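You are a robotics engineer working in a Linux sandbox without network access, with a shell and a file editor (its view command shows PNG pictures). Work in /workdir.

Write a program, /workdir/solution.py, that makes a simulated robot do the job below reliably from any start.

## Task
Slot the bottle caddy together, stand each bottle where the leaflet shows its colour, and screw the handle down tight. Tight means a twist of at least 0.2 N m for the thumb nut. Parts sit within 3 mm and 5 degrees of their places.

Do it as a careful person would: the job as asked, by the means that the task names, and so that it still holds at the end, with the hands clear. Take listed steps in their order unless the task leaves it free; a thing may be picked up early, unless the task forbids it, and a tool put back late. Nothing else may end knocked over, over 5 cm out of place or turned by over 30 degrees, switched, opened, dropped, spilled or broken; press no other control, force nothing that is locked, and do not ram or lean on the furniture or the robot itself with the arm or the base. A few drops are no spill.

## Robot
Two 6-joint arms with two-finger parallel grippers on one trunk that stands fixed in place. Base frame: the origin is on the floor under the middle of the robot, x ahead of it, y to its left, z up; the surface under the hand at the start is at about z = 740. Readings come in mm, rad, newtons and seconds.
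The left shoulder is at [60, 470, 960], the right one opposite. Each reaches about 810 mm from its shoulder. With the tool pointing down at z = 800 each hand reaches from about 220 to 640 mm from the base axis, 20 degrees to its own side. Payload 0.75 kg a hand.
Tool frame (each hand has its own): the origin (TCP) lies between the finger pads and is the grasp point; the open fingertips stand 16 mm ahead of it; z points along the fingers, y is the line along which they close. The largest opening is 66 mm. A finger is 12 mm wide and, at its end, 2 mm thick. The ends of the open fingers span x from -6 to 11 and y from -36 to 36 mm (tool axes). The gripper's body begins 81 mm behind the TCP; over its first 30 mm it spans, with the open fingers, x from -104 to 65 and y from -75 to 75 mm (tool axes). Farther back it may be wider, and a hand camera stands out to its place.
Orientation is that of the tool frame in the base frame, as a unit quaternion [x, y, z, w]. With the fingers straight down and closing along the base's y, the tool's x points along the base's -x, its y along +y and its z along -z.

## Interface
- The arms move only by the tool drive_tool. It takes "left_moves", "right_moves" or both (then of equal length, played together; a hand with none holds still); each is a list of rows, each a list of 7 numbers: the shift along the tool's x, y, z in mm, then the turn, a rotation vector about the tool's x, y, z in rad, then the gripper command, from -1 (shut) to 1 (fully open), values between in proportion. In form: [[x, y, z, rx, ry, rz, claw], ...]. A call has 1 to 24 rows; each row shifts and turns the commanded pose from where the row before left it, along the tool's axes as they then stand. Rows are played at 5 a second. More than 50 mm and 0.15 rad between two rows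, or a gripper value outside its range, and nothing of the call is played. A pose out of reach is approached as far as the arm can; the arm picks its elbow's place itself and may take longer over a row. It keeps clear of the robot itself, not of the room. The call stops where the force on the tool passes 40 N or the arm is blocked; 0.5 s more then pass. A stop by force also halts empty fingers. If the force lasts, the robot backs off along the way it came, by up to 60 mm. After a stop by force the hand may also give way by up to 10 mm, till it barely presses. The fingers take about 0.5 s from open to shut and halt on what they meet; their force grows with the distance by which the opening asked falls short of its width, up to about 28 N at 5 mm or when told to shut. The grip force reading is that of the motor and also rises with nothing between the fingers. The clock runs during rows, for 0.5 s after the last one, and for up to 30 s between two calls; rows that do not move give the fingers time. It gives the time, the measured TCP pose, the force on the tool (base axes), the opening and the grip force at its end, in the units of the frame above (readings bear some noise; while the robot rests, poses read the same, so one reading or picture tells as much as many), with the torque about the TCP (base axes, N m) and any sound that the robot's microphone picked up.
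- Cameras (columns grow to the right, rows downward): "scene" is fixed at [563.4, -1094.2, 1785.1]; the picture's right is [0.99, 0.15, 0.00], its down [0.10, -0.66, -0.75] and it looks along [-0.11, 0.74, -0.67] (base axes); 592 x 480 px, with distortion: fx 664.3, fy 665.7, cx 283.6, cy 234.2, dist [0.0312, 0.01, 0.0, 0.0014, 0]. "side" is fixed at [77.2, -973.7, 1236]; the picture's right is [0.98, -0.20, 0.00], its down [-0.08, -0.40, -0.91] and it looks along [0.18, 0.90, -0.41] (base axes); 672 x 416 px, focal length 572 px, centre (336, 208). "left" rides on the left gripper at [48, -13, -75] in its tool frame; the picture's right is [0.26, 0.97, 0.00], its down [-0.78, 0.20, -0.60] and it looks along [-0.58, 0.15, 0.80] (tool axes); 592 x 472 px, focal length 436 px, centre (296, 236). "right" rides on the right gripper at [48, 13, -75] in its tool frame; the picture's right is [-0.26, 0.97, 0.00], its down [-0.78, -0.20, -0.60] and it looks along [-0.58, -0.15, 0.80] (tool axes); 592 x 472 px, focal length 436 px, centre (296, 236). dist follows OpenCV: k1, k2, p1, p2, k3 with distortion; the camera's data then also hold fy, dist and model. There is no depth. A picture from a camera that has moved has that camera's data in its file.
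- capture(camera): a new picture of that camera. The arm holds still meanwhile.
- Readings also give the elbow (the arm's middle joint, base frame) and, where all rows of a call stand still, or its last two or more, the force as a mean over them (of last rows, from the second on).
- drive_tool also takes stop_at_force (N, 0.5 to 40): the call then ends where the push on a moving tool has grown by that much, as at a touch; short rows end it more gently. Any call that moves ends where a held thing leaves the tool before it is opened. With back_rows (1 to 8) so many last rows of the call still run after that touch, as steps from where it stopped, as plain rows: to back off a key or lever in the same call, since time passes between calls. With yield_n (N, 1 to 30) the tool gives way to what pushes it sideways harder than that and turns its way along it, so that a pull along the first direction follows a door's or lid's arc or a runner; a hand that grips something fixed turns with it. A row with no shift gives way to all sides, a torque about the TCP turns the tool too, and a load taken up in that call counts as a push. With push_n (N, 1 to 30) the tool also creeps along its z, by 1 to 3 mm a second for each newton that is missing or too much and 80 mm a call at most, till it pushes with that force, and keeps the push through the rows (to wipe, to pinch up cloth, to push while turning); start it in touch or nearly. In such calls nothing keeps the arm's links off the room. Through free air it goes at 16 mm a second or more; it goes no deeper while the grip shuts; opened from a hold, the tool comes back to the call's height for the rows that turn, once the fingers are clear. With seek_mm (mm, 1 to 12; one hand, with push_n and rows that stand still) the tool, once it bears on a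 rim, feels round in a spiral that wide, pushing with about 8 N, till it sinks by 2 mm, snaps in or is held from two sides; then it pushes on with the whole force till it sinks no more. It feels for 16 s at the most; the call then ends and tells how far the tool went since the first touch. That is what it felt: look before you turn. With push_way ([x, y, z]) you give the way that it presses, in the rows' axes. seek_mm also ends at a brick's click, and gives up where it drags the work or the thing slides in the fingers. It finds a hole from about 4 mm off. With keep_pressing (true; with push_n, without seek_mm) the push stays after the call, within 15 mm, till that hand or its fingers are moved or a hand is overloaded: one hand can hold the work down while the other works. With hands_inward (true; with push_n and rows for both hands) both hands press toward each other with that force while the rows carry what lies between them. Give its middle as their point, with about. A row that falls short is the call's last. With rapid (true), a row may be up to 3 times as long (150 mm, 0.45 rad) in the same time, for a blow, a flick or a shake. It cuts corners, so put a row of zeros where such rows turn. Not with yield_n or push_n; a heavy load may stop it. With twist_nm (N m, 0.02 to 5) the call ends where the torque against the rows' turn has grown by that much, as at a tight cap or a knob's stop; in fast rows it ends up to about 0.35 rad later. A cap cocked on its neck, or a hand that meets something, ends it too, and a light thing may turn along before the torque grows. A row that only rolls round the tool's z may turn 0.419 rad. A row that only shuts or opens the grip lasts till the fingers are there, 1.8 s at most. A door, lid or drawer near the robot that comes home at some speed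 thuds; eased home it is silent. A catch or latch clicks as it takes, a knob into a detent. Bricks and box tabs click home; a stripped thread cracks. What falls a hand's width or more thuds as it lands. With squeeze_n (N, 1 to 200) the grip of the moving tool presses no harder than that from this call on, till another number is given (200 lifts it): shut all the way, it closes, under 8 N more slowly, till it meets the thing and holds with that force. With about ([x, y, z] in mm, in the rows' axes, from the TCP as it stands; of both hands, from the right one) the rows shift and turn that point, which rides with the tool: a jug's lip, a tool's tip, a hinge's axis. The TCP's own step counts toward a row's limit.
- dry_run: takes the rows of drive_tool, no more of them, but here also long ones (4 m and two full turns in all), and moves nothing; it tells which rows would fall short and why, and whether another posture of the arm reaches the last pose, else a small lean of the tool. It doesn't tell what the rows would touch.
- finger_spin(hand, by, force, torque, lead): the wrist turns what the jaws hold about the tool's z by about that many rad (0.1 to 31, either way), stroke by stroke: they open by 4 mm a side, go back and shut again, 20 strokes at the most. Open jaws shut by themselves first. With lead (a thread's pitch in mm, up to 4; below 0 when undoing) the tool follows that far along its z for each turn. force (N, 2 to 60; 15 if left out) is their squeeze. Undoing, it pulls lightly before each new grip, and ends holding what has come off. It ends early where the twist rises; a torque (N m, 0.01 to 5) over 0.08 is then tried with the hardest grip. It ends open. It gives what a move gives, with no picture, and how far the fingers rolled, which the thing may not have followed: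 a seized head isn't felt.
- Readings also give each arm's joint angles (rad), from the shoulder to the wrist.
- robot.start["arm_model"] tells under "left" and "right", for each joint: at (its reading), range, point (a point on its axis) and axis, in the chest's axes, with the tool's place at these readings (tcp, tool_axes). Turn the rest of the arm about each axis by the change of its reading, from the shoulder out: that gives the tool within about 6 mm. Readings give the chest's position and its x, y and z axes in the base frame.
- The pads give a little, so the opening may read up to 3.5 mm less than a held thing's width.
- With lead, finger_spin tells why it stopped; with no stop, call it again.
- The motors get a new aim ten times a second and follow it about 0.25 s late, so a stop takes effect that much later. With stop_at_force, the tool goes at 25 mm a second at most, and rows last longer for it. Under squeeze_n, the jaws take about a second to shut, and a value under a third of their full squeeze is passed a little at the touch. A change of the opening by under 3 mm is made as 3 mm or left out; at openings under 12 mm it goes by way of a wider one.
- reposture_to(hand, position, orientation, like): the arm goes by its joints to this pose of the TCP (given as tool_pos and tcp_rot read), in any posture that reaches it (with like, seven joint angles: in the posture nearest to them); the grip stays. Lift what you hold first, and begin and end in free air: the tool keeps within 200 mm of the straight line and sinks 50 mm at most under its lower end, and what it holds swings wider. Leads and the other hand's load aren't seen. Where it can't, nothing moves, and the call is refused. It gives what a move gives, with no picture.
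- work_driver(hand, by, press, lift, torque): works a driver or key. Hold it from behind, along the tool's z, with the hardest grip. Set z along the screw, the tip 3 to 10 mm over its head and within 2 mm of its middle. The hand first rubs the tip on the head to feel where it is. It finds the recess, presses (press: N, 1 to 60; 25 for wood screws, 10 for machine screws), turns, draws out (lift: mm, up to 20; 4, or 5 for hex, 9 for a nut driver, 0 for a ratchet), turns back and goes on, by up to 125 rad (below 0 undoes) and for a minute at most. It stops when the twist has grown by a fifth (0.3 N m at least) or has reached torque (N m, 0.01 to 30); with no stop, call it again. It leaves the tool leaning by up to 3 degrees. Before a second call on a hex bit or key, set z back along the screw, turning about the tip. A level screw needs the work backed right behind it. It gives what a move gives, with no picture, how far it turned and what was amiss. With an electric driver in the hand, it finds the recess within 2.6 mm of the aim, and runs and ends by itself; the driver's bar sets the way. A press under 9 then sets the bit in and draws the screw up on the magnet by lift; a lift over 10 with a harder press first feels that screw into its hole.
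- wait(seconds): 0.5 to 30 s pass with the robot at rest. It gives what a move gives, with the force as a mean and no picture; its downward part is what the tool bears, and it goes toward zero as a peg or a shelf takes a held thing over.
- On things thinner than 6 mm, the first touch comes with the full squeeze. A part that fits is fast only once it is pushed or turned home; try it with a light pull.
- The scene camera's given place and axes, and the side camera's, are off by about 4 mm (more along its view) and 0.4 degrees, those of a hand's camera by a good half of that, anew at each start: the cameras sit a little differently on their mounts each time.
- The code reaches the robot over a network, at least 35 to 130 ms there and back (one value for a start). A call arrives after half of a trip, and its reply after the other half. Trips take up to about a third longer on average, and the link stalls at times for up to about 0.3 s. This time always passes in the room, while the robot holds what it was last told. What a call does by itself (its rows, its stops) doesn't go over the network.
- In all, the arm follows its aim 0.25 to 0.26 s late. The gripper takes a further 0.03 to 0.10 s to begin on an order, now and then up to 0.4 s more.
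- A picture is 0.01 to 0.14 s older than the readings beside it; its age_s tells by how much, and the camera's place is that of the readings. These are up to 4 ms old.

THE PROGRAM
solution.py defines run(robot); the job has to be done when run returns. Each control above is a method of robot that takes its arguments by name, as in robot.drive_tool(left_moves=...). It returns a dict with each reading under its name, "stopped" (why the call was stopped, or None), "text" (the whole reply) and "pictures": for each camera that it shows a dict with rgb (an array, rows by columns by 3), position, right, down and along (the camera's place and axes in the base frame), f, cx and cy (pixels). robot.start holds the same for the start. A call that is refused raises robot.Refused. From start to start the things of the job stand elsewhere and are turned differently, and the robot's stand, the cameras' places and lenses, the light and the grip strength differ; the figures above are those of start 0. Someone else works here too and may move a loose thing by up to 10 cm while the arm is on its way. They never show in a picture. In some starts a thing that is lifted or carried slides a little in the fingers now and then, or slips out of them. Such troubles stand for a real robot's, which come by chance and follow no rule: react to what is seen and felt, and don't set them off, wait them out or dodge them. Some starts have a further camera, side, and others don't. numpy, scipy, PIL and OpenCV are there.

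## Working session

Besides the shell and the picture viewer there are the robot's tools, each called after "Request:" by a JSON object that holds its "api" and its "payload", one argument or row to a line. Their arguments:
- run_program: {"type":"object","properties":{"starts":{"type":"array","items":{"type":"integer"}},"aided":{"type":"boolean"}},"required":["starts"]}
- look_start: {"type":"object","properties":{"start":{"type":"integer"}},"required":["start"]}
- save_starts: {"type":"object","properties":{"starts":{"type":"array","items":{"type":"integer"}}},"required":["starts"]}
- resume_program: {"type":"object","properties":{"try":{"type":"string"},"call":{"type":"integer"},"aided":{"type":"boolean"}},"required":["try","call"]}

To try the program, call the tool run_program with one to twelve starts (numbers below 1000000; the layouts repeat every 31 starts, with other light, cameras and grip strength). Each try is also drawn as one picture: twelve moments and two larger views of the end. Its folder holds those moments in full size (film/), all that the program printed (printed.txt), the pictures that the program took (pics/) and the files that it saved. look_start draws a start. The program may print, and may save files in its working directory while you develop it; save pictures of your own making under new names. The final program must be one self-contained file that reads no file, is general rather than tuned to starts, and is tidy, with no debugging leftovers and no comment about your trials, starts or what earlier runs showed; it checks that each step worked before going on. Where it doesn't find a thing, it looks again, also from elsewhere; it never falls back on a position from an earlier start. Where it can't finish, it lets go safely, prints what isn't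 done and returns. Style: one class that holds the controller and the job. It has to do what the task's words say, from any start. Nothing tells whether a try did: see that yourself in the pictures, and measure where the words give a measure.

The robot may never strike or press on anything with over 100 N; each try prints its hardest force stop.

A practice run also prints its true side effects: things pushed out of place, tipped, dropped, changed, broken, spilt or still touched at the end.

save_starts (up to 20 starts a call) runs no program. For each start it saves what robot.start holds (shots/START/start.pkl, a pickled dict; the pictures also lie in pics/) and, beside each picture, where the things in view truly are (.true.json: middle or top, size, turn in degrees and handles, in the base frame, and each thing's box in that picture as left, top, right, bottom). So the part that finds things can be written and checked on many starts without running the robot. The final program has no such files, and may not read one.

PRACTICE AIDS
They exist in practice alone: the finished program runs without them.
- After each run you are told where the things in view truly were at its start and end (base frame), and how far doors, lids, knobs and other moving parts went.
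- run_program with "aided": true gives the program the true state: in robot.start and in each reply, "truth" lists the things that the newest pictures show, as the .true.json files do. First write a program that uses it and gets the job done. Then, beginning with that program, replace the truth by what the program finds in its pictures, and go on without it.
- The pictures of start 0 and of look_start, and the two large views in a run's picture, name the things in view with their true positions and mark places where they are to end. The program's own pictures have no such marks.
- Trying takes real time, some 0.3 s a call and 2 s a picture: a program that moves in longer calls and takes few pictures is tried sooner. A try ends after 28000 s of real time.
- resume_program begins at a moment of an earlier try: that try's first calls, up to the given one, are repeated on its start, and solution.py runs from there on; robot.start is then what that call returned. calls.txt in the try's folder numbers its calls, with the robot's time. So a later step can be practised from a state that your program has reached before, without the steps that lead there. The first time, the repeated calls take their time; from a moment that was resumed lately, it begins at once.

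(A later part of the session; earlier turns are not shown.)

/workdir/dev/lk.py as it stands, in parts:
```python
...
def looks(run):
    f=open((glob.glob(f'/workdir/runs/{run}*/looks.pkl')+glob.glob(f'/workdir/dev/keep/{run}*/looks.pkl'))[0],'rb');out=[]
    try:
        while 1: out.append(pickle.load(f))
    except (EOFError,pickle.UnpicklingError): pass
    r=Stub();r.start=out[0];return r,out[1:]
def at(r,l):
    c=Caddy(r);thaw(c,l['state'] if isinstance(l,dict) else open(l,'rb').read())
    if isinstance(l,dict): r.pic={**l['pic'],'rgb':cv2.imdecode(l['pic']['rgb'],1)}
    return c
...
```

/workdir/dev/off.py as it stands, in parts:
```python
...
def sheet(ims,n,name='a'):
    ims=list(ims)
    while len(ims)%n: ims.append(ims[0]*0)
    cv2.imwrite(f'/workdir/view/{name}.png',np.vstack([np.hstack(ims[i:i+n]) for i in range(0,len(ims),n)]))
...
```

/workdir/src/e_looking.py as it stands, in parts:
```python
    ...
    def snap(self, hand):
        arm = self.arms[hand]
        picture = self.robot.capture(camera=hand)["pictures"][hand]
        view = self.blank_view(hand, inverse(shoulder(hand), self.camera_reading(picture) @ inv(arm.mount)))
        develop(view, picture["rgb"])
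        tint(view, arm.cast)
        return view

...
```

```bash
cd /workdir && grep -v "drive_" runs/050_start320/log.txt | cut -c1-220 | sed -n 1,110p
```

```text
[0] RECOVER
[0] SURVEY 
[1]     repost l 0  t1 [ 309.5  170.3 1074.2] F [-0.1 -0.4 -0.7] Mz -0.03 g 0.1 w 66.0  
[3]     repost r 0  t4 [ 332.2 -116.6 1020.9] F [0.8 0.3 0.3] Mz -0.01 g 0.1 w 66.0  
[32] FIND frame 
[32] find -> True
[32] FIND stand 
[32] find -> True
[32] FIND ginger 
[32] find -> True
[32] FIND ginger 
[32] find -> True
[32] FIND bitter 
[32] find -> True
[32] FIND bitter 
[32] find -> True
[32] FIND cider 
[32] find -> True
[32] FIND cider 
[32] find -> True
[32] FIND handle 
[32] find -> True
[32] FIND nut 
[32] find -> True
[32] FIND nut 
[32] find -> True
[32] MAKE_WORKPLACE
[32] DRAW_OUT_STAND
[32] PARK ginger[355.9  93.8 740.3]  
[32] PICK ginger114 left lean0 cost0 at[355.9  93.8]
[32] TAKE_HOLD left ginger[355.9  93.8 740.3] 
[35]   look#14 l fra83/90 han91/92 sta61/70 sid73/92 sid80/60 cro91/60 cro85/75 gin62/73 | moved []
[37] take_hold -> True
[39]   look#15 l gin70/80 fra86/88 han90/91 sta63/69 sid72/90 sid76/60 cro83/60 | moved ['gin[ 0.5  0.3  0.5  0.2 -0.1 -0. ]']
[39] pick -> True
[39] DELIVER left ginger[380. 460. 740.]
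[43]   look#16 l gin72/79 sta82/60 sid66/85 | moved ['gin[-0.1  0.1  0.3  0.1 -0.  -0. ]']
[43]   misfit ginger h12 [ 1.9 -0.8] tilt 0.3
[45]   look#17 l gin73/80 sta79/60 sid65/85 | moved ['gin[-2.2  0.2  0.1  0.2  1.4 -0.1]']
[45]   misfit ginger h0 [1.7 1.4] tilt 0.6
[48]   look#18 l sta79/60 sid80/91 !gin32/10 | moved []
[48] deliver -> False
[48] park -> True
[48] PARK ginger[ 342.  -213.4  740.4]  
[48] PICK ginger132 right lean0 cost0 at[ 342.  -213.4]
[48] TAKE_HOLD right ginger[ 342.  -213.4  740.4] 
[52]   look#19 r cid82/93 bit88/90 bit59/61 gin62/68 nut66/91 nut82/60 | moved []
[54] take_hold -> True
[56]   look#20 r gin66/76 cid67/90 bit89/91 bit54/59 nut69/90 | moved ['gin[-0.  -0.   0.4  0.  -0.  -0. ]']
[56] pick -> True
[56] DELIVER right ginger[ 440. -320.  740.]
[59]   look#21 r gin70/77 cid69/89 | moved ['gin[ 0.3  0.2 -0.1  0.  -0.  -0. ]']
[59]   misfit ginger h12 [ 1.3 -1.1] tilt 0.2
[61]   look#22 r gin69/77 cid84/89 | moved ['gin[ 0.3  0.2 -0.   0.  -0.   0. ]']
[61]   misfit ginger h0 [1.6 0.9] tilt 0.3
[64]   look#23 r cid72/90 gin61/69 | moved []
[64] deliver -> True
[64] park -> True
[64] PARK nut[ 415.4 -159.   740.1]  
[64] PICK nut144 right lean0 cost1 at[ 415.4 -159. ]
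[64] TAKE_HOLD right nut[ 415.4 -159.   740.1] 
[67]   look#24 r fra70/86 bit77/60 nut62/88 nut58/91 | moved []
[69] take_hold -> True
[71]   look#25 r nut80/93 fra61/60 | moved ['nut[-1.1 -0.3  0.  -0.3  1.2 -0. ]']
[71] pick -> True
[71] DELIVER right nut[ 440. -440.  740.]
[76]   look#26 r nut79/93 | moved ['nut[-0.  -0.  -0.2 -0.2  0.6 -0. ]']
[76]   misfit nut h12 [ 1.2 -0.9] tilt 0.3
[78]   look#27 r nut81/91 | moved ['nut[ 0.  -0.  -0.1 -0.1  0.2 -0. ]']
[78]   misfit nut h0 [0.9 0.6] tilt 0.4
[81]   look#28 r nut64/93 | moved []
[81] deliver -> True
[81] park -> True
[81] DRAG right  
[81] TAKE_HOLD right frame[549.2 -21.6 739.8] 
[85]   look#29 r fra87/76 han93/87 sta59/82 sid75/91 sid70/65 mid68/93 cro61/83 !gin18/3 | moved []
[87] take_hold -> True
[92]   look#30 r fra85/91 sta57/74 sid82/67 sid75/90 mid87/85 cro78/60 !gin14/3 | moved ['fra[ 3.9 -3.3  0.2  0.2  0.  -2. ]']
[95]   look#31 r fra80/92 han70/90 sta56/70 sid73/88 sid66/53 mid67/89 cro86/74 cro73/70 !gin12/3 | moved []
[95] PARK ginger[ 441.6 -320.   740. ]  
[95] PICK ginger132 right lean0 cost0 at[ 441.6 -320. ]
[95] TAKE_HOLD right ginger[ 441.6 -320.   740. ] 
[98]   look#32 r cid70/88 gin64/67 nut60/91 | moved []
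[100] take_hold -> True
[102]   look#33 r gin71/76 cid70/86 nut64/90 | moved ['gin[-0.4  0.1  0.5  0.1 -0.  -0. ]']
[102] pick -> True
[102] DELIVER right ginger[ 560. -460.  740.]
[106]   look#34 r gin71/76 | moved ['gin[-0. -0. -0.  0. -0.  0.]']
[106]   misfit ginger h12 [ 1.1 -1.5] tilt 0.3
[108]   look#35 r gin72/76 | moved ['gin[ 0.1  0.   0.1 -0.   0.1 -0. ]']
[108]   misfit ginger h0 [2.8 0.7] tilt 0.4
[111]   look#36 r gin66/67 | moved ['gin[-2.5 -0.4  0.  -0.  -0.  -0. ]']
[111] deliver -> True
[111] park -> True
[111] PARK nut[ 493.7 -185.7  740.1]  
[111] PICK nut138 right lean0 cost0 at[ 493.7 -185.7]
[111] TAKE_HOLD right nut[ 493.7 -185.7  740.1] 
[114]   look#37 r bit75/60 nut68/92 | moved []
[116] take_hold -> True
[118]   look#38 r nut82/92 | moved ['nut[-0.1 -0.  -0.1 -0.4  0.5  0. ]']
[118] pick -> True
[118] DELIVER right nut[ 380. -520.  740.]
[123]   look#39 r nut79/92 | moved ['nut[-0.1  0.   0.2 -0.   0.   0. ]']
[123]   misfit nut h12 [1.  1.2] tilt 0.0
[125]   look#40 r nut79/92 | moved ['nut[-0.   0.   0.  -0.1  0.1  0. ]']
[125]   misfit nut h0 [1.6 1.5] tilt 0.2
[128]   look#41 r nut68/93 | moved []
[128] deliver -> True
[128] park -> True
[128] SURVEY
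```

View /workdir/runs/050_start320/film.png

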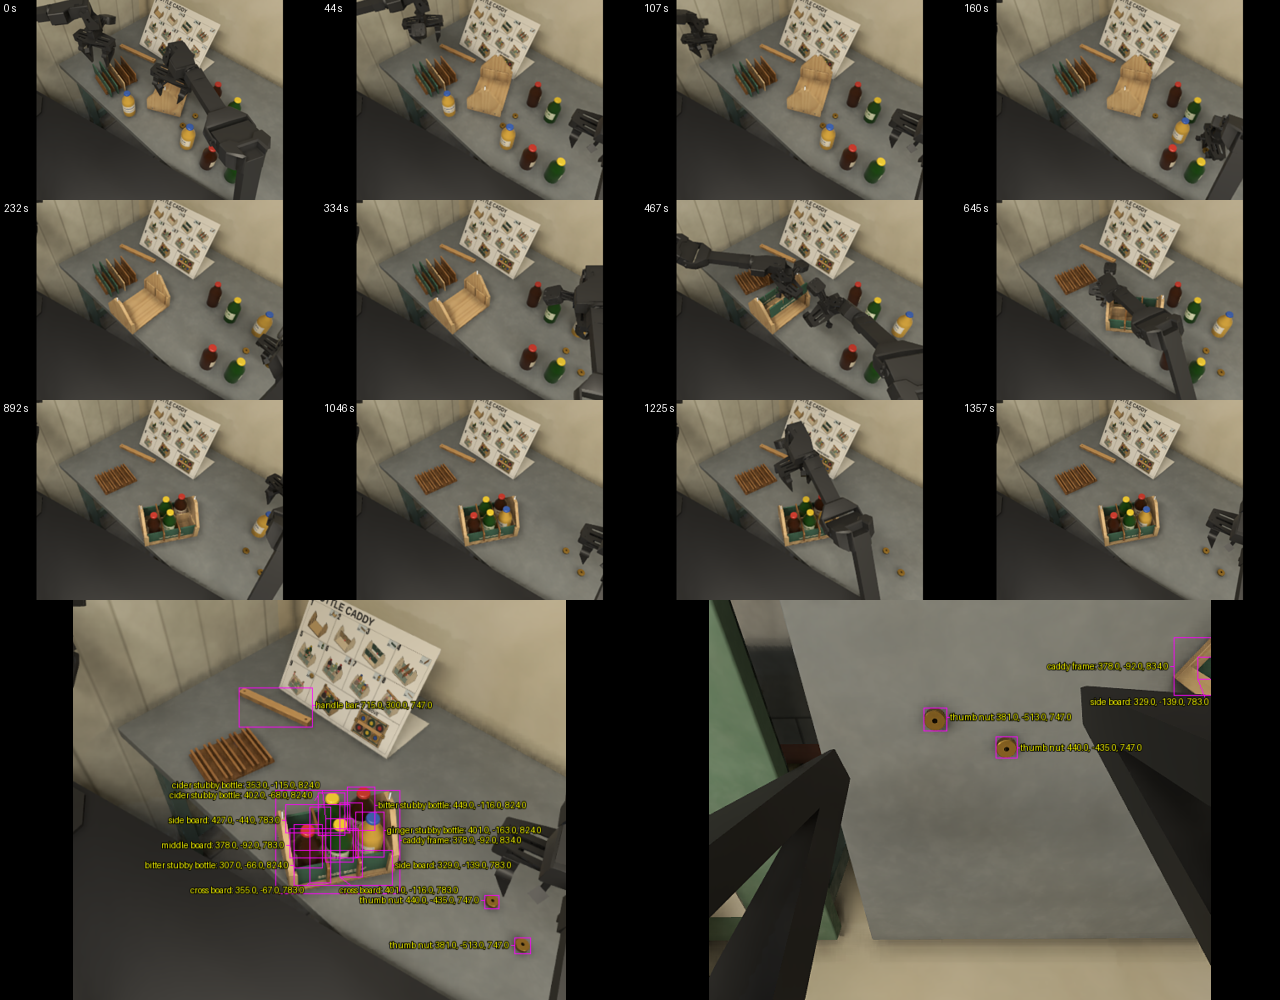

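```bash
cd /workdir && grep -n "table" src/*.py | grep -v TABLE | cut -c1-170; sed -n 191,233p src/g_choosing.py; cat dev/tab.py | head -40
```

```text
src/b_shapes.py:161:    if kind == "table":
src/c_vision.py:3:# Each paint's hue, the spread of that, and its least and most saturation, with the table taken as grey.
src/c_vision.py:57:def table_cast(views):
src/c_vision.py:58:    """The chroma that the grey table has in one camera's pictures."""
src/c_vision.py:67:    """Gives each pixel its place in the tables of likeness."""
src/c_vision.py:247:    """A few places on the table at which the colours of a resting shape fit the picture, each with a score."""
src/d_filter.py:10:    To pass it from hand to hand by way of the table costs relay. The fingers leave it upward, unless axial.
src/d_filter.py:50:    """A tool pose with the fingertips down on the table if they are near it, for the deepest hold on a low thing."""
src/d_filter.py:59:    Rough grips reach farther but only serve to move a thing on the table.
src/d_filter.py:167:# Places and headings on the table are complex numbers here. A chart has a value for each frame of this lattice.
src/d_filter.py:308:        self.cells = self.table = self.site = self.venture = None
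src/e_looking.py:239:        """Looks over the whole table with both hands, and again from other places while something is missing.
src/e_looking.py:254:                if self.table is None:
src/e_looking.py:262:        if self.table is None:
src/e_looking.py:263:            self.table = self.table_outline(views)
src/e_looking.py:267:            raise RuntimeError(f"the {hand} hand gets no view of the table")
src/e_looking.py:269:        arm.cast = table_cast(views).astype(np.float32)
src/e_looking.py:274:    def table_outline(self, views):
src/e_looking.py:275:        """The half planes of the table: each side lies a little short of where the grey round the things ends."""
src/f_motion.py:200:        obstacles = [(shape_of("table"), np.eye(4), 20), *self.obstacles(),
src/g_choosing.py:54:        A bottle that stands too far out to be raised is first drawn in, just above the table.
src/g_choosing.py:121:        walls = [(shape_of("table"), np.eye(4), -4), *obstacles]
src/g_choosing.py:143:        walls = [(shape_of("table"), np.eye(4), 0), *self.obstacles([thing])]
src/g_choosing.py:192:        """How far points lie outside the area that is surely table."""
src/g_choosing.py:193:        return (points[..., :2] @ self.table[:, :2].T + self.table[:, 2]).max(-1)
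src/g_choosing.py:196:        """Free places for a thing, on the table or in the stand, and what their crowding and distance cost."""
src/h_job.py:264:        """Moves a thing to a free place on the table, if it can; a bottle that bars the way to it goes first."""
src/h_job.py:391:        """Brings the frame to where the arms reach the next seats to be filled, and clears the table round it."""
src/h_job.py:411:        """One attempt to get a part into a seat, by way of the table where that is much easier."""
    def overhang(self, points):
        """How far points lie outside the area that is surely table."""
        return (points[..., :2] @ self.table[:, :2].T + self.table[:, 2]).max(-1)

    def spots(self, thing, keep_out):
        """Free places for a thing, on the table or in the stand, and what their crowding and distance cost."""
        if thing.kind in BOARDS:
            slots = self.free([spot_for(thing.kind, self.stand, local) for local in STAND_SLOTS], *BOARDS)
            return np.array([self.where(slot) for slot in slots]), np.zeros(len(slots))
        at = self.where(thing)
        places = (np.arange(220, 720, 20)[:, None] + 1j * np.arange(-600, 600, 20)).reshape(-1, 1)
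        places = level_poses(places, np.exp(1j * np.arange(0, 1 if thing.shape.round else 180, 20) * DEG))
        feet = np.c_[thing.shape.corners, np.ones(len(thing.shape.corners))] @ places.swapaxes(1, 2)
        places = places[self.overhang(feet).max(1) < -25]
        gaps = np.min([ground_gaps(thing.shape, places, shape, other) - allowance
                       for shape, other, allowance in self.obstacles([thing]) + keep_out], 0).clip(0, 80)
        costs = ((80 - gaps) / 25) ** 2 + norm(places[:, :3, 3] - at[:3, 3], axis=1) / 250
        places, costs = list(places[gaps > 15]), list(costs[gaps > 15])
        if thing.kind == "nut" and not self.open_seats("handle"):
            places += [self.where(self.frame) @ pose(x, 0, HANDLE_TOP) for x in range(-70, 71, 35)]
            costs += [6.0] * 5
        return np.array(places), np.array(costs)

    def choose_spot(self, thing, seats, keep_out=()):
        """The plan and the free place to which to take a thing, so that it goes on well to one of some seats."""
        kind, (places, costs), taking = thing.kind, self.spots(thing, list(keep_out)), self.taking(thing)
        parent, best, least = self.stand if kind in BOARDS else None, (None, None), np.inf
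        if len(places):
            seating = np.min([self.ease(kind, self.site @ seat.local, seat) for seat in seats], 0)
            bounds = (costs + (self.ease(kind, places, spot_for(kind, None, None)) + taking).min((1, 2))
                      + (self.ease(kind, places) + seating).min((1, 2)).clip(0, 50))
            for _ in range(25):
                index = bounds.argmin()
                if bounds[index] >= least - 4:
                    break
                spot = spot_for(kind, parent, inv(self.where(parent)) @ places[index])
                plan = self.choose([thing], spot)
                cost = costs[index] + plan.cost + min((self.taking(spot) + seating).min(), 50) if plan else np.inf
                if cost < least:
                    best, least = (plan, spot), cost
                bounds[outreach(places[index], places) < 30] += 100
        return best

from lk import *
from s1 import report
def resurvey(run):
    r,L=looks(run);c=at(r,L[0]);c.snags=[];V=[]
    for t in c.things: t.home=None
    for l in L:
        c.reading=at(r,l).reading;v=c.snap(l['hand']);v.rgb=r.pic['rgb'];V.append(v)
    for h in HANDS: c.calibrate(h,[v for v in V if v.hand==h])
    c.interpret(V);return c,V
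if __name__=='__main__':
  ims=[];LEAF={}
  for st in range(40,52):
    c,V=resurvey(f'015_start{st}');pass
    X,Y=np.meshgrid(np.arange(900,100,-4),np.arange(800,-800,-4),indexing='ij');P=np.c_[X.ravel(),Y.ravel(),np.full(X.size,TABLE)]
    tot=np.zeros((len(P),2));n=np.zeros(len(P))
    for v in V:
        back=inv(c.camera(v));seen=in_sight(v,P,back,[(o,back@p,m+2) for o,p,m in c.scenery(v)]);px=project(v,carry(back,P))
        for k in (0,1): tot[:,k]+=seen*(lookup(cv2.blur(v.chroma[...,k].astype(np.float32),(5,5)),px)-c.arms[v.hand].cast[k])
        n+=seen
    ch=tot/np.maximum(n,1)[:,None];im=np.clip(128+600*np.c_[ch[:,1],0*n,ch[:,0]],0,255)*(n>0)[:,None];im=im.reshape(*X.shape,3).astype(np.uint8).copy()
    c.table=c.table_outline(V);LEAF[st%31]=(c.leaflet.local,c.table);im[(np.abs(c.overhang(P))<2).reshape(X.shape)]=(0,255,0)
    cv2.putText(im,str(st%31),(5,20),0,.7,(255,255,255),2);ims.append(im);pass
  sheet(ims,3);pickle.dump(LEAF,open('leaf.pkl','wb'))
```

```bash
cd /workdir/dev && cat > /tmp/v.py <<'EOF'
from lk import *
r,L=looks('050_start320')
ims=[]
for i in (0,1,2,3,4,5,16,17,18):
    c=at(r,L[20]); tb=c.table
    c=at(r,L[i]); v=c.snap(L[i]['hand']); im=r.pic['rgb'][:,:,::-1].copy()
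    ims.append(cv2.resize(cv2.rotate(im,cv2.ROTATE_180),None,fx=.8,fy=.8))
print(tb)
sheet(ims,3)
EOF
./py /tmp/v.py
```

```text
[[  -1.      0.09  274.06]
 [  -0.09   -1.   -648.56]
 [   1.     -0.09 -887.92]
 [   0.09    1.   -589.05]]
```

View /workdir/view/a.png

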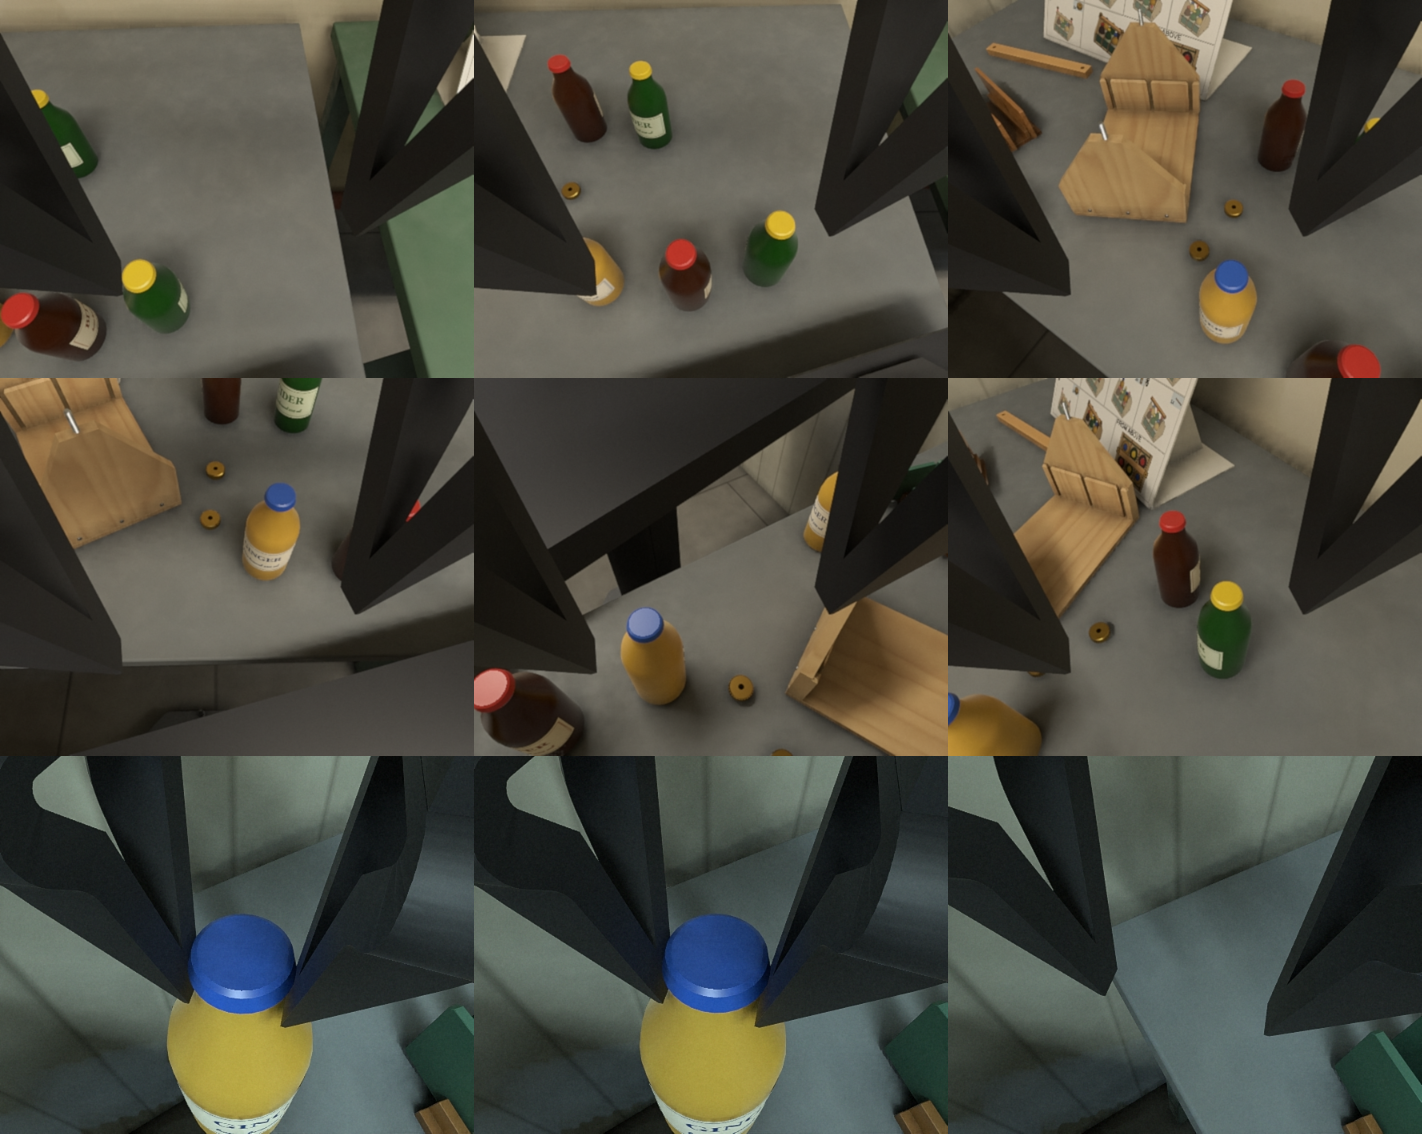

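```bash
cd /workdir && sed -n 1,296p src/e_looking.py
```

```text
    # ------------------------------------------------------------ looking

    def blank_view(self, hand, q):
        picture = self.robot.start["pictures"][hand]
        view = SimpleNamespace(hand=hand, q=q, size=picture["rgb"].shape[:2], focal=picture["f"],
                               centre=np.array([picture["cx"], picture["cy"]]) - 0.5, width=self.width(hand))
        view.mask = finger_mask(view, self.arms[hand].eye, view.width)
        view.parts = self.parts(OTHER[hand])
        return view

    def snap(self, hand):
        arm = self.arms[hand]
        picture = self.robot.capture(camera=hand)["pictures"][hand]
        view = self.blank_view(hand, inverse(shoulder(hand), self.camera_reading(picture) @ inv(arm.mount)))
        develop(view, picture["rgb"])
        tint(view, arm.cast)
        return view

    def camera(self, view):
        return self.tool(view.hand, view.q) @ self.arms[view.hand].eye

    def scenery(self, view, but=()):
        """All that may hide something in a view: shapes, their poses and a margin for each."""
        return ([(shape, at, 3.0) for shape, at in view.parts] + [(shape_of("room"), np.eye(4), 0.0)]
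                + [(thing.shape, self.where(thing), 0.0) for thing in self.known() if thing not in but])

    def compare(self, view, thing, extra=0.0, shape=None):
        """Matches a thing where the filter expects it, give or take extra, and leaves its estimate as it is."""
        self.drift_to(view.hand, view.q)
        if thing.parent == OTHER[view.hand]:
            self.drift_to(thing.parent, self.joints(thing.parent))
        at, sway, camera = self.where(thing), self.sway(thing), self.sway(view.hand, view.q)
        if thing.parent == view.hand:
            at, sway = self.tool(view.hand, view.q) @ thing.local, camera.copy()
            sway[:, thing.slot:thing.slot + 6] = adjoint(at)
        slot, back = self.arms[view.hand].slot, inv(self.camera(view))
        camera[:, slot + 12:slot + 18] = adjoint(self.camera(view))
        gain = inv(adjoint(at)) @ (sway - camera)
        but = [other for other in self.things if other is thing or (shape and other.parent is thing)]
        blockers = [(other, back @ place, margin) for other, place, margin in self.scenery(view, but)]
        spread = gain @ self.covariance @ gain.T + extra
        result = match(view, shape or thing.shape, back @ at, spread, blockers, self.rng)
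        if result:
            result.gain, result.extra = gain, extra
            if thing.kind in BOTTLES and thing.parent:
                result.noise += glass_noise(inv(back @ at)[:3, 3], result.points)
        return result

    def see_fingers(self, view):
        """Finds how the camera really sits on the hand from the edges of both fingers."""
        arm = self.arms[view.hand]
        points = np.vstack([finger_shape(side).marks + [0, side * view.width / 2, 0] for side in (-1, 1)])
        ways = np.vstack([finger_shape(side).mark_ways for side in (-1, 1)])

        def sampler(at):
            inside = (np.abs(project(view, carry(at, points)) - view.centre) < view.centre - 6).all(1)
            return points[inside], unit(np.cross(ways, points - inv(at)[:3, 3]))[inside]
        gain = np.zeros((6, len(self.covariance)))
        gain[:, arm.slot + 12:arm.slot + 18] = -adjoint(arm.eye)
        spread = gain @ self.covariance @ gain.T
        result = match(view, finger_shape(1), inv(arm.eye), spread, [], self.rng, sampler)
        if result and result.fit > 0.55:
            result.gain, result.noise = gain, np.diag(np.square([0.6, 0.2, 0.4, 0.003, 0.003, 0.003]))
            self.absorb(result)
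            view.mask = finger_mask(view, arm.eye, view.width)

    @staticmethod
    def astray(thing):
        """Whether a board or the handle has come to rest in another way than it is kept."""
        if thing.kind not in SLATS or thing.parent or thing.lost:
            return False
        return thing.kind in BOARDS or tilt(thing.local) > 0.15 or thing.local[2, 3] > TABLE + 3

    def play(self, thing):
        """The covariance by which a thing may shift unseen."""
        if thing.parent in HANDS:
            gain = adjoint(inv(thing.local))
            return gain @ GRIPPED @ gain.T
        if self.astray(thing):
            return TUMBLED / 4
        return SLOTTED if thing.parent and thing.kind not in ROUND else resting(thing.kind, 3, 0.03, thing.local)

    def study(self, view, thing):
        """Updates the filter with a thing's match in a view, and tells whether it was seen."""
        best, least, held = self.compare(view, thing), 0.42, thing.parent in HANDS
        if best is None:
            return False
        enough = 40 if held else max(60, 0.2 * len(thing.shape.points))
        for scale in (1, 3, 8) if held else (1, 3):
            if best.count > enough and best.fit < (0.75 if held or self.astray(thing) else 0.55):
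                wider = self.compare(view, thing, scale ** 2 * self.play(thing))
                if wider and wider.count > enough and wider.merit > best.merit + 0.15 * best.fit + 0.02 * scale:
                    best, least = wider, 0.46 + 0.02 * scale
        if best.fit < least or best.colour < (0.1 if best.fit > 0.62 and best.count > 100 else 0.3):
            thing.misses += best.count > 40
            return False
        self.loosen(thing, best.extra)
        thing.misses = 0
        for _ in range(4):
            self.absorb(best)
            best = norm(best.step * IN_MM) > 2.5 and self.compare(view, thing)
            if not best or best.fit < 0.42:
                break
        return True

    def look(self, hand):
        """Takes a picture, learns from all that it shows, and gives the things that were seen."""
        view = self.snap(hand)
        things = sorted(self.known(*HANDLING, "stand"), key=lambda thing: (thing.parent != hand, -thing.shape.radius))
        view.seen = [thing for thing in things if self.study(view, thing)]
        return view

    def free(self, seats, *kinds):
        return [seat for seat in seats if not any(self.at_seat(thing, seat) for thing in self.known(*kinds))]

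    def vacancies(self, thing):
        """The free places in the stand and the caddy into which a thing may have dropped."""
        kinds = BOTTLES if thing.kind in BOTTLES else [thing.kind]
        seats = [seat for seat in (thing.home, *self.seats) if seat and seat.parent and seat.kind in kinds]
        return self.free(seats, *kinds)

    def has_room(self, thing, at):
        """Whether the other things leave room for one at a pose."""
        others = self.obstacles([other for other in self.things if thing in (other, other.parent)])
        return (clearance([(thing.shape, at)], others, 0) > -6
                and all(outreach(at, self.where(twin)) > 15 for twin in self.known(thing.kind) if twin is not thing))

    def tumbles(self, thing, views):
        """Poses, turned any way, at which a dropped thing would explain the paint and the edges in some views."""
        origin, size = pose(*thing.fell_at[:2] - 60 * GRAIN, TABLE - 2), (120, 120, 42)
        points, alike = carry(origin, np.argwhere(np.ones(size)) * GRAIN), likeness(thing.shape.paints[0][0])
        votes, live, sights = np.zeros((2, len(points))), np.nonzero(points[:, 2] > TABLE)[0], []
        for exact, view in product((False, True), views):
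            back, scenery = inv(self.camera(view)), self.scenery(view)
            blockers = [(shape, back @ at, margin + 0.5) for shape, at, margin in scenery if exact]
            seen = live[in_sight(view if exact else unclaimed(view, inv(back), scenery), points[live], back, blockers)]
            fit = alike[lookup(view.colour, project(view, carry(back, points[seen])))]
            votes[:, seen] += np.array([fit, 1 - fit]) * (0.15 if exact else 1)
            live = live[votes[1, live] < 1.5 * votes[0, live] + 2.5]
            if exact:
                shown = np.bincount(seen, minlength=len(points)).astype(np.uint8)
                sights.append((view, back @ origin, shown.reshape(size)))
        cloud = ((votes[0] + 0.3) / (votes.sum(0) + 1)).reshape(size)
        sights.sort(key=lambda sight: -(cloud ** 6 * sight[2]).sum())
        return [origin @ at for at in tumbled_poses(thing.shape, cloud, sights[:8], self.rng)]

    def hunches(self, thing, shape, views):
        """Where a lost thing might be: views that may show the place, and what anchor() needs to put it there."""
        along = thing.local[:3, 0] if thing is self.frame and self.seats else np.zeros(3)
        rests = [np.eye(4), FALLEN] if thing.kind in BOTTLES and self.seats else [np.eye(4)]
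        for rest in rests if thing.kind not in BOARDS else ():
            options = []
            for view in views:
                left = unclaimed(view, self.camera(view), self.scenery(view))
                options += [(score, view, at) for score, at in guesses(left, self.camera(view), shape, rest, self.rng)]
            spread = resting(thing.kind, min(20, 0.2 * thing.shape.radius), 0.15, rest)
            for _, view, at in sorted(options, key=lambda option: -option[0])[:12]:
                yield [view], (None, at @ pose(yaw=np.pi * (at[:3, 0] @ along < 0)) @ rest, spread)
        for seat in self.vacancies(thing):
            yield views, (seat.parent, seat.local, 4 * SLOTTED)
        for at in self.tumbles(thing, views) if thing.kind in SLATS and thing.fell_at is not None else ():
            if thing.kind in BOARDS or at[2, 2] > 0:
                yield views, (None, at, TUMBLED)

    def find(self, thing, views):
        """Searches some views for a thing, and keeps the place for which most of them vote."""
        riders = [(other.shape, other.local) for other in self.things if other.parent is thing is self.stand]
        shape = joined([*riders, (thing.shape, np.eye(4))]) if riders else None
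        thing.lost, leads = True, []
        for showing, place in list(self.hunches(thing, shape or thing.shape, views)):
            self.anchor(thing, *place)
            promises = [self.promise(view, thing, shape) for view in showing]
            if max(promises) > 0:
                leads.append((max(promises), place, [showing[np.argmax(promises)], *views]))
        before = self.memory()
        best, most = None, 0
        for _, place, voters in sorted(leads, key=lambda lead: -lead[0])[:6]:
            self.anchor(thing, *place)
            votes = sum(self.vote(view, thing, shape) for view in voters)
            votes = 0.9 * votes - 1.5 if self.astray(thing) else votes
            if votes > most and (thing.parent or self.has_room(thing, thing.local)):
                best, most = self.memory(), votes
            self.recall(before)
        thing.parent, thing.lost = None, True
        self.recall(best or [])
        return not thing.lost

    def promise(self, view, thing, shape):
        """How well a view fits a thing near where it is supposed to be; 0 if it is not there."""
        result = self.compare(view, thing, shape=shape)
        if (result and result.fit > 0.45 and result.colour > 0.45 and result.count > 0.25 * len(thing.shape.points)
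                and (thing.parent or self.has_room(thing, thing.local @ step_pose(result.step)))):
            return result.merit + 0.05 * np.log(result.count)
        return 0

    def vote(self, view, thing, shape):
        """Over 0 if a view shows a newly found thing, which it then places better; -1 if it should and doesn't."""
        result = self.compare(view, thing, shape=shape)
        if not result or result.count < max(40, 0.15 * len(thing.shape.points)):
            return 0
        if result.fit < 0.42 or result.colour < 0.3:
            return -1
        self.absorb(result)
        return 2 * result.fit - 0.4

    def read_leaflet(self, views):
        for view in views:
            found = self.leaflet.lost and leaflet_dots(view, self.camera(view))
            if found:
                self.anchor(self.leaflet, None, found[0], 0)
                self.cells = found[1]

    def interpret(self, views):
        """Checks what is known against the views of a survey, and searches them for what is not."""
        for kind in ("frame", "leaflet", "stand", *BOARDS, *reversed(BOTTLES), "handle", "nut"):
            if kind == "leaflet":
                self.read_leaflet(views)
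                continue
            for thing in self.known(kind):
                thing.misses = 0
                if not any([self.study(view, thing) for view in views]) and thing.misses and thing.parent is None:
                    thing.lost = True
            for thing in self.things:
                if thing.kind == kind and thing.lost:
                    self.find(thing, views)

    def outlooks(self, hand, places, scatter):
        """Tool poses for a round of a survey, with some from all sides where a missing thing was last held."""
        places = self.rng.normal(places, scatter * np.array([25, 25, 0, 12, 3])) * [1, SIDE[hand], 1, SIDE[hand], 1]
        tools = [pose(x, y, z) @ pointing(yaw * DEG, lean * DEG) for x, y, z, yaw, lean in places]
        for thing in self.things:
            if thing.lost and thing.fell_at is not None:
                tools += [pose(*thing.fell_at[:2], 1010, yaw * DEG) @ pose(-110) @ pointing(0, -12 * DEG)
                          for yaw in self.rng.normal(range(0, 360, 60), 10)]
        return tools

    def survey(self, first=False):
        """Looks over the whole table with both hands, and again from other places while something is missing.

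        Later surveys look from somewhat different places, and do without a part till its turn comes.
        What is still astray may have been mistaken, and is searched for anew.
        """
        for thing in filter(self.astray, self.things):
            thing.lost = True
        views = []
        for places in OUTLOOKS:
            for hand in sorted(HANDS, key=lambda hand: -self.tool(hand)[0, 3]):
                self.rest(OTHER[hand])
                for tool in self.outlooks(hand, places, not first):
                    if self.try_travel(hand, tool):
                        self.set_claw(hand, OPENING)
                        views.append(self.snap(hand))
                if self.table is None:
                    self.calibrate(hand, [view for view in views if view.hand == hand])
            self.interpret(views)
            if len(self.known()) == len(self.things):
                break
        missing = [thing.kind for thing in (self.things if first else (self.frame, self.leaflet)) if thing.lost]
        if missing:
            raise RuntimeError("can't find the " + ", the ".join(missing))
        if self.table is None:
            self.table = self.table_outline(views)

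    def calibrate(self, hand, views):
        if not views:
            raise RuntimeError(f"the {hand} hand gets no view of the table")
        arm = self.arms[hand]
        arm.cast = table_cast(views).astype(np.float32)
        for view in views:
            tint(view, arm.cast)
            self.see_fingers(view)

    def table_outline(self, views):
        """The half planes of the table: each side lies a little short of where the grey round the things ends."""
        points = np.array(list(product(range(100, 1000, 10), range(-900, 1000, 10), [TABLE])))
        votes = np.zeros(len(points))
        for view in views:
            back, cast = inv(self.camera(view)), self.arms[view.hand].cast
            grey = norm(cv2.blur(view.chroma.astype(np.float32), (7, 7)) - cast, axis=2) < 0.045
            free = in_sight(view, points, back, [(shape, back @ at, 20) for shape, at, _ in self.scenery(view)])
            votes += free * np.where(lookup(grey, project(view, carry(back, points))), 1, -1)
        feet = np.vstack([carry(self.where(thing), thing.shape.corners[thing.shape.corners[:, 2] < 12])
                          for thing in self.known()])

        def side(facing, angles):
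            along = pose(yaw=facing)[:3, 1]
            near, options = np.abs(points @ along - (feet @ along).mean()) < 0.6 * np.ptp(feet @ along), []
            for outward in (pose(yaw=facing + angle * DEG)[:3, 0] for angle in angles):
                least = (feet @ outward).max()
                strips = ((points[near] @ outward - least) / 5).clip(0).astype(int)
                scores = np.cumsum(np.bincount(strips, np.interp(votes[near], (-1, 0, 1), (-3, -0.2, 1))))
                options.append((scores.max(), [*outward[:2], -least - max(0, 5 * scores.argmax() - 10)]))
            return max(options)[1]
        front = side(np.pi, range(-25, 26))
        return np.array([front, *(side(np.arctan2(front[1], front[0]) + k * np.pi / 2, [0]) for k in (1, 2, 3))])
```

```bash
cd /workdir && sed -n 1,130p src/c_vision.py; ls runs/*/looks.pkl dev/keep/*/looks.pkl | wc -l;  ls runs/*/looks.pkl dev/keep/*/looks.pkl | sed 's/.looks.pkl//' | tr '\n' ' '; df -h /workdir | tail -1; ls shots | wc -l
```

```text
# ---------------------------------------------------------------- matching shapes to pictures

# Each paint's hue, the spread of that, and its least and most saturation, with the table taken as grey.
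PAINTS = {"wood": (-0.98, 0.07, 0.27, 0.62), "brown": (-0.91, 0.12, 0.35, 1.0), "green": (-2.5, 0.35, 0.22, 0.55),
          "brass": (-1.23, 0.08, 0.5, 1.1), "red": (-0.08, 0.12, 0.5, 1.5), "yellow": (-1.43, 0.06, 0.55, 1.5),
          "blue": (2.05, 0.18, 0.35, 1.1), "cider": (-2.18, 0.16, 0.5, 1.5), "bitter": (-0.58, 0.2, 0.28, 1.1),
          "ginger": (-1.25, 0.07, 0.6, 1.1)}
HUES, SATURATIONS, BINS = np.linspace(-np.pi, np.pi, 500), np.linspace(-2.4, 1.2, 64), 8
GRAIN = 5.0


def project(view, points):
    return points[..., :2] / np.maximum(points[..., 2:], 1) * view.focal + view.centre


def lookup(image, pixels, layer=0):
    """Values at the nearest pixels; the border stands in for all that lies beyond it."""
    rows, columns = image.shape[-2:]
    column, row = (np.clip(pixels[..., k] + 0.5, 0, size - 1).astype(np.int32)
                   for k, size in enumerate((columns, rows)))
    return image.take((row + layer * rows) * columns + column)


def finger_mask(view, mount, width):
    """The pixels that the hand's own fingers cover, and the picture's border."""
    rows, columns = view.size
    grid = np.stack(np.meshgrid(np.arange(2, columns, 4), np.arange(2, rows, 4)), -1)
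    rays = np.c_[(grid.reshape(-1, 2) - view.centre) / view.focal, np.ones(grid.size // 2)] * 200
    covered = False
    for side in (-1, 1):
        eye = pose(y=-side * width / 2) @ mount
        covered = covered | hides(finger_shape(side), carry(eye, rays), eye[:3, 3], 0.9)
    mask = cv2.resize(covered.reshape(grid.shape[:2]).astype(np.uint8), (columns, rows),
                      interpolation=cv2.INTER_NEAREST)
    mask[:4] = mask[-4:] = mask[:, :4] = mask[:, -4:] = 1
    return mask > 0


def develop(view, rgb):
    """Adds to a view its tones, colours, and the quarter pixels to the nearest edge of each direction."""
    view.tone = cv2.GaussianBlur(np.sqrt(rgb.astype(np.float32) + 4) * 16, (0, 0), 0.7)
    smooth = cv2.GaussianBlur(view.tone, (0, 0), 0.8)
    dx, dy = cv2.Sobel(smooth, -1, 1, 0) / 8, cv2.Sobel(smooth, -1, 0, 1) / 8
    xx, yy, xy = (dx * dx).sum(2), (dy * dy).sum(2), (dx * dy).sum(2)
    angle, strength = np.arctan2(2 * xy, xx - yy) / 2, np.sqrt((xx + yy + np.hypot(xx - yy, 2 * xy)) / 2)
    view.faint = max(1.2, 2.5 * float(np.median(strength)))
    slopes = [(50 * strength * part(angle)).astype(np.int16) for part in (np.cos, np.sin)]
    edges = cv2.Canny(*slopes, 50 * view.faint, 100 * view.faint, L2gradient=True) > 0
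    blanks = [~edges | (np.abs(wrap(angle - k * np.pi / BINS, np.pi)) > 0.33) for k in range(BINS)]
    gaps = [cv2.distanceTransform(blank.astype(np.uint8), cv2.DIST_L2, 3) for blank in blanks]
    view.distance = np.array([cv2.convertScaleAbs(gap, alpha=4) for gap in gaps])
    logs = np.log(cv2.GaussianBlur(rgb.astype(np.float32), (0, 0), 1.0) + 4)
    view.chroma, view.lit = (logs[..., ::2] - logs[..., 1:2]).astype(np.float16), np.abs(logs[..., 1] - 4.7) < 0.7
    view.glare = logs.max(2) > np.log(230)


def table_cast(views):
    """The chroma that the grey table has in one camera's pictures."""
    chroma = np.vstack([view.chroma[~view.mask & view.lit][::20] for view in views])
    cast, chroma = np.zeros(2), chroma.astype(float)
    for radius in (0.3, 0.15, 0.08, 0.05, 0.04):
        cast = np.median(chroma[norm(chroma - cast, axis=1) < radius], 0)
    return cast


def tint(view, cast):
    """Gives each pixel its place in the tables of likeness."""
    red, blue = np.moveaxis(view.chroma - cast, 2, 0)
    hue, saturation = np.searchsorted(HUES[1:], np.arctan2(blue, red)), np.log(np.hypot(red, blue) + 1e-3)
    index = (view.glare, hue, np.searchsorted(SATURATIONS[1:], saturation))
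    view.colour = np.ravel_multi_index(index, (2, len(HUES), len(SATURATIONS))).astype(np.uint16)


@cache
def likeness(paint):
    """How much each colour looks like a paint, from 0 to 1; under glare, paints are paler and less red."""
    hue, spread, pale, deep = PAINTS[paint]
    glare, turn = np.arange(2)[:, None, None], wrap(HUES[:, None] - hue)
    faded = (SATURATIONS - SATURATIONS.clip(np.log(pale) - 0.8 * glare, np.log(deep))) / 0.2
    turned = (turn - turn.clip(-0.3 * glare, 0)) / spread
    return np.maximum(np.exp(-0.5 * (faded ** 2 + (turned ** 2 - 1.5).clip(0))), 0.3 * glare).ravel()


def in_sight(view, points, at, blockers):
    """Which points of a thing at a pose (camera frame, as are the blockers') the view can show."""
    points = carry(at, points)
    seen = (points[:, 2] > 20) & ~lookup(view.mask, project(view, points))
    for shape, other, margin in blockers:
        if seen.any():
            back = inv(other)
            seen[seen] = ~hides(shape, carry(back, points[seen]), back[:3, 3], margin)
    return seen


def edge_samples(view, shape, at, blockers):
    """The visible points of a shape's edges, each with the normal of its plane through the eye."""
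    eye = inv(at)[:3, 3]
    points, normals = [shape.points], [unit(np.cross(shape.ways, shape.points - eye))]
    x, y, radius, z, slope = shape.outline.T
    cosine = (radius + slope * (z - eye[2])) / np.hypot(eye[0] - x, eye[1] - y)
    for side in (-1, 1):
        angle = np.arctan2(eye[1] - y, eye[0] - x) + side * np.arccos(np.clip(cosine, -1, 1))
        grazed = np.abs(cosine) < 0.97
        points.append(np.c_[x + radius * np.cos(angle), y + radius * np.sin(angle), z][grazed])
        normals.append(unit(np.c_[np.cos(angle), np.sin(angle), slope])[grazed])
    points, normals = np.vstack(points), np.vstack(normals)
    seen = in_sight(view, points, at, [*blockers, (shape, at, -0.08)])
    return points[seen], normals[seen]


def in_picture(view, points, normals, at):
    """Pixels and picture normals of edge samples, and how a step of the thing moves them along those."""
    placed, across = carry(at, points), (normals @ at[:3, :3].T)[:, :2]
    gain = view.focal / (np.maximum(placed[:, 2], 1) * (norm(across, axis=1) + 1e-6))
    return project(view, placed), unit(across), np.c_[normals, np.cross(points, normals)] * gain[:, None]


def nearest_edges(view, pixels, across, span):
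    """The offset along each normal to the best edge within span, and the trust it deserves."""
    offsets = np.arange(-span - 1, span + 1.1, 0.5)
    profile = 0
    for shift in (-2, 0, 2):
        at = pixels[:, None] + across[:, None] * offsets[:, None] + shift * (across[:, None, ::-1] * [1, -1])
        profile = profile + cv2.remap(view.tone, at.astype(np.float32), None, cv2.INTER_LINEAR,
                                      borderMode=cv2.BORDER_REPLICATE) / 3
    slope, offsets = norm(profile[:, 2:] - profile[:, :-2], axis=2), offsets[1:-1]
    peak = (slope[:, 1:-1] > slope[:, :-2]) & (slope[:, 1:-1] >= slope[:, 2:])
    merit = peak * np.minimum(slope[:, 1:-1], 8 * view.faint) * np.exp(-0.5 * (offsets[1:-1] / (0.6 * span)) ** 2)
    row, best = np.arange(len(pixels)), merit.argmax(1) + 1
    before, top, after = (slope[row, best + k] for k in (-1, 0, 1))
114
dev/keep/015_start40 dev/keep/015_start41 dev/keep/015_start42 dev/keep/015_start43 dev/keep/015_start44 dev/keep/015_start45 dev/keep/015_start46 dev/keep/015_start47 dev/keep/015_start48 dev/keep/015_start49 dev/keep/015_start50 dev/keep/015_start51 runs/015_start40 runs/015_start41 runs/015_start42 runs/015_start43 runs/015_start44 runs/015_start45 runs/015_start46 runs/015_start47 runs/015_start48 runs/015_start49 runs/015_start50 runs/015_start51 runs/016_start2 runs/016_start4 runs/017_start2 runs/018_start4 runs/019_start4 runs/020_start2 runs/022_start2 runs/023_start2 runs/024_start2 runs/026_start2 runs/027_start2 runs/028_start2 runs/029_start8 runs/030_start8 runs/031_start101 runs/031_start103 runs/031_start115 runs/031_start93 runs/031_start94 runs/031_start96 runs/032_start93 runs/033_start128 runs/033_start129 runs/033_start133 runs/033_start134 runs/033_start136 runs/033_start142 runs/033_start147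 runs/033_start150 runs/034_start128 runs/034_start147 runs/034_start166 runs/034_start168 runs/034_start170 runs/034_start172 runs/034_start180 runs/034_start184 runs/035_start147 runs/035_start166 runs/035_start168 runs/035_start170 runs/035_start180 runs/035_start184 runs/036_start147 runs/037_start147 runs/038_start200 runs/038_start201 runs/038_start202 runs/038_start203 runs/038_start204 runs/038_start205 runs/038_start206 runs/038_start207 runs/039_start208 runs/039_start209 runs/039_start210 runs/039_start211 runs/039_start212 runs/039_start213 runs/039_start214 runs/039_start215 runs/040_start216 runs/040_start217 runs/040_start218 runs/040_start219 runs/040_start220 runs/040_start221 runs/040_start222 runs/040_start225 runs/043_start205 runs/043_start206 runs/043_start208 runs/043_start213 runs/043_start215 runs/044_start208 runs/044_start213 runs/045_start205 runs/045_start206 runs/045_start208 runs/045_start215 runs/046_start200 runs/046_start201 runs/046_start205 runs/046_start208 runs/047_start200 runs/047_start202 runs/047_start203 runs/047_start207 runs/050_start317 runs/050_start320 /dev/vda        252G   24G   59G  29% /
40
```

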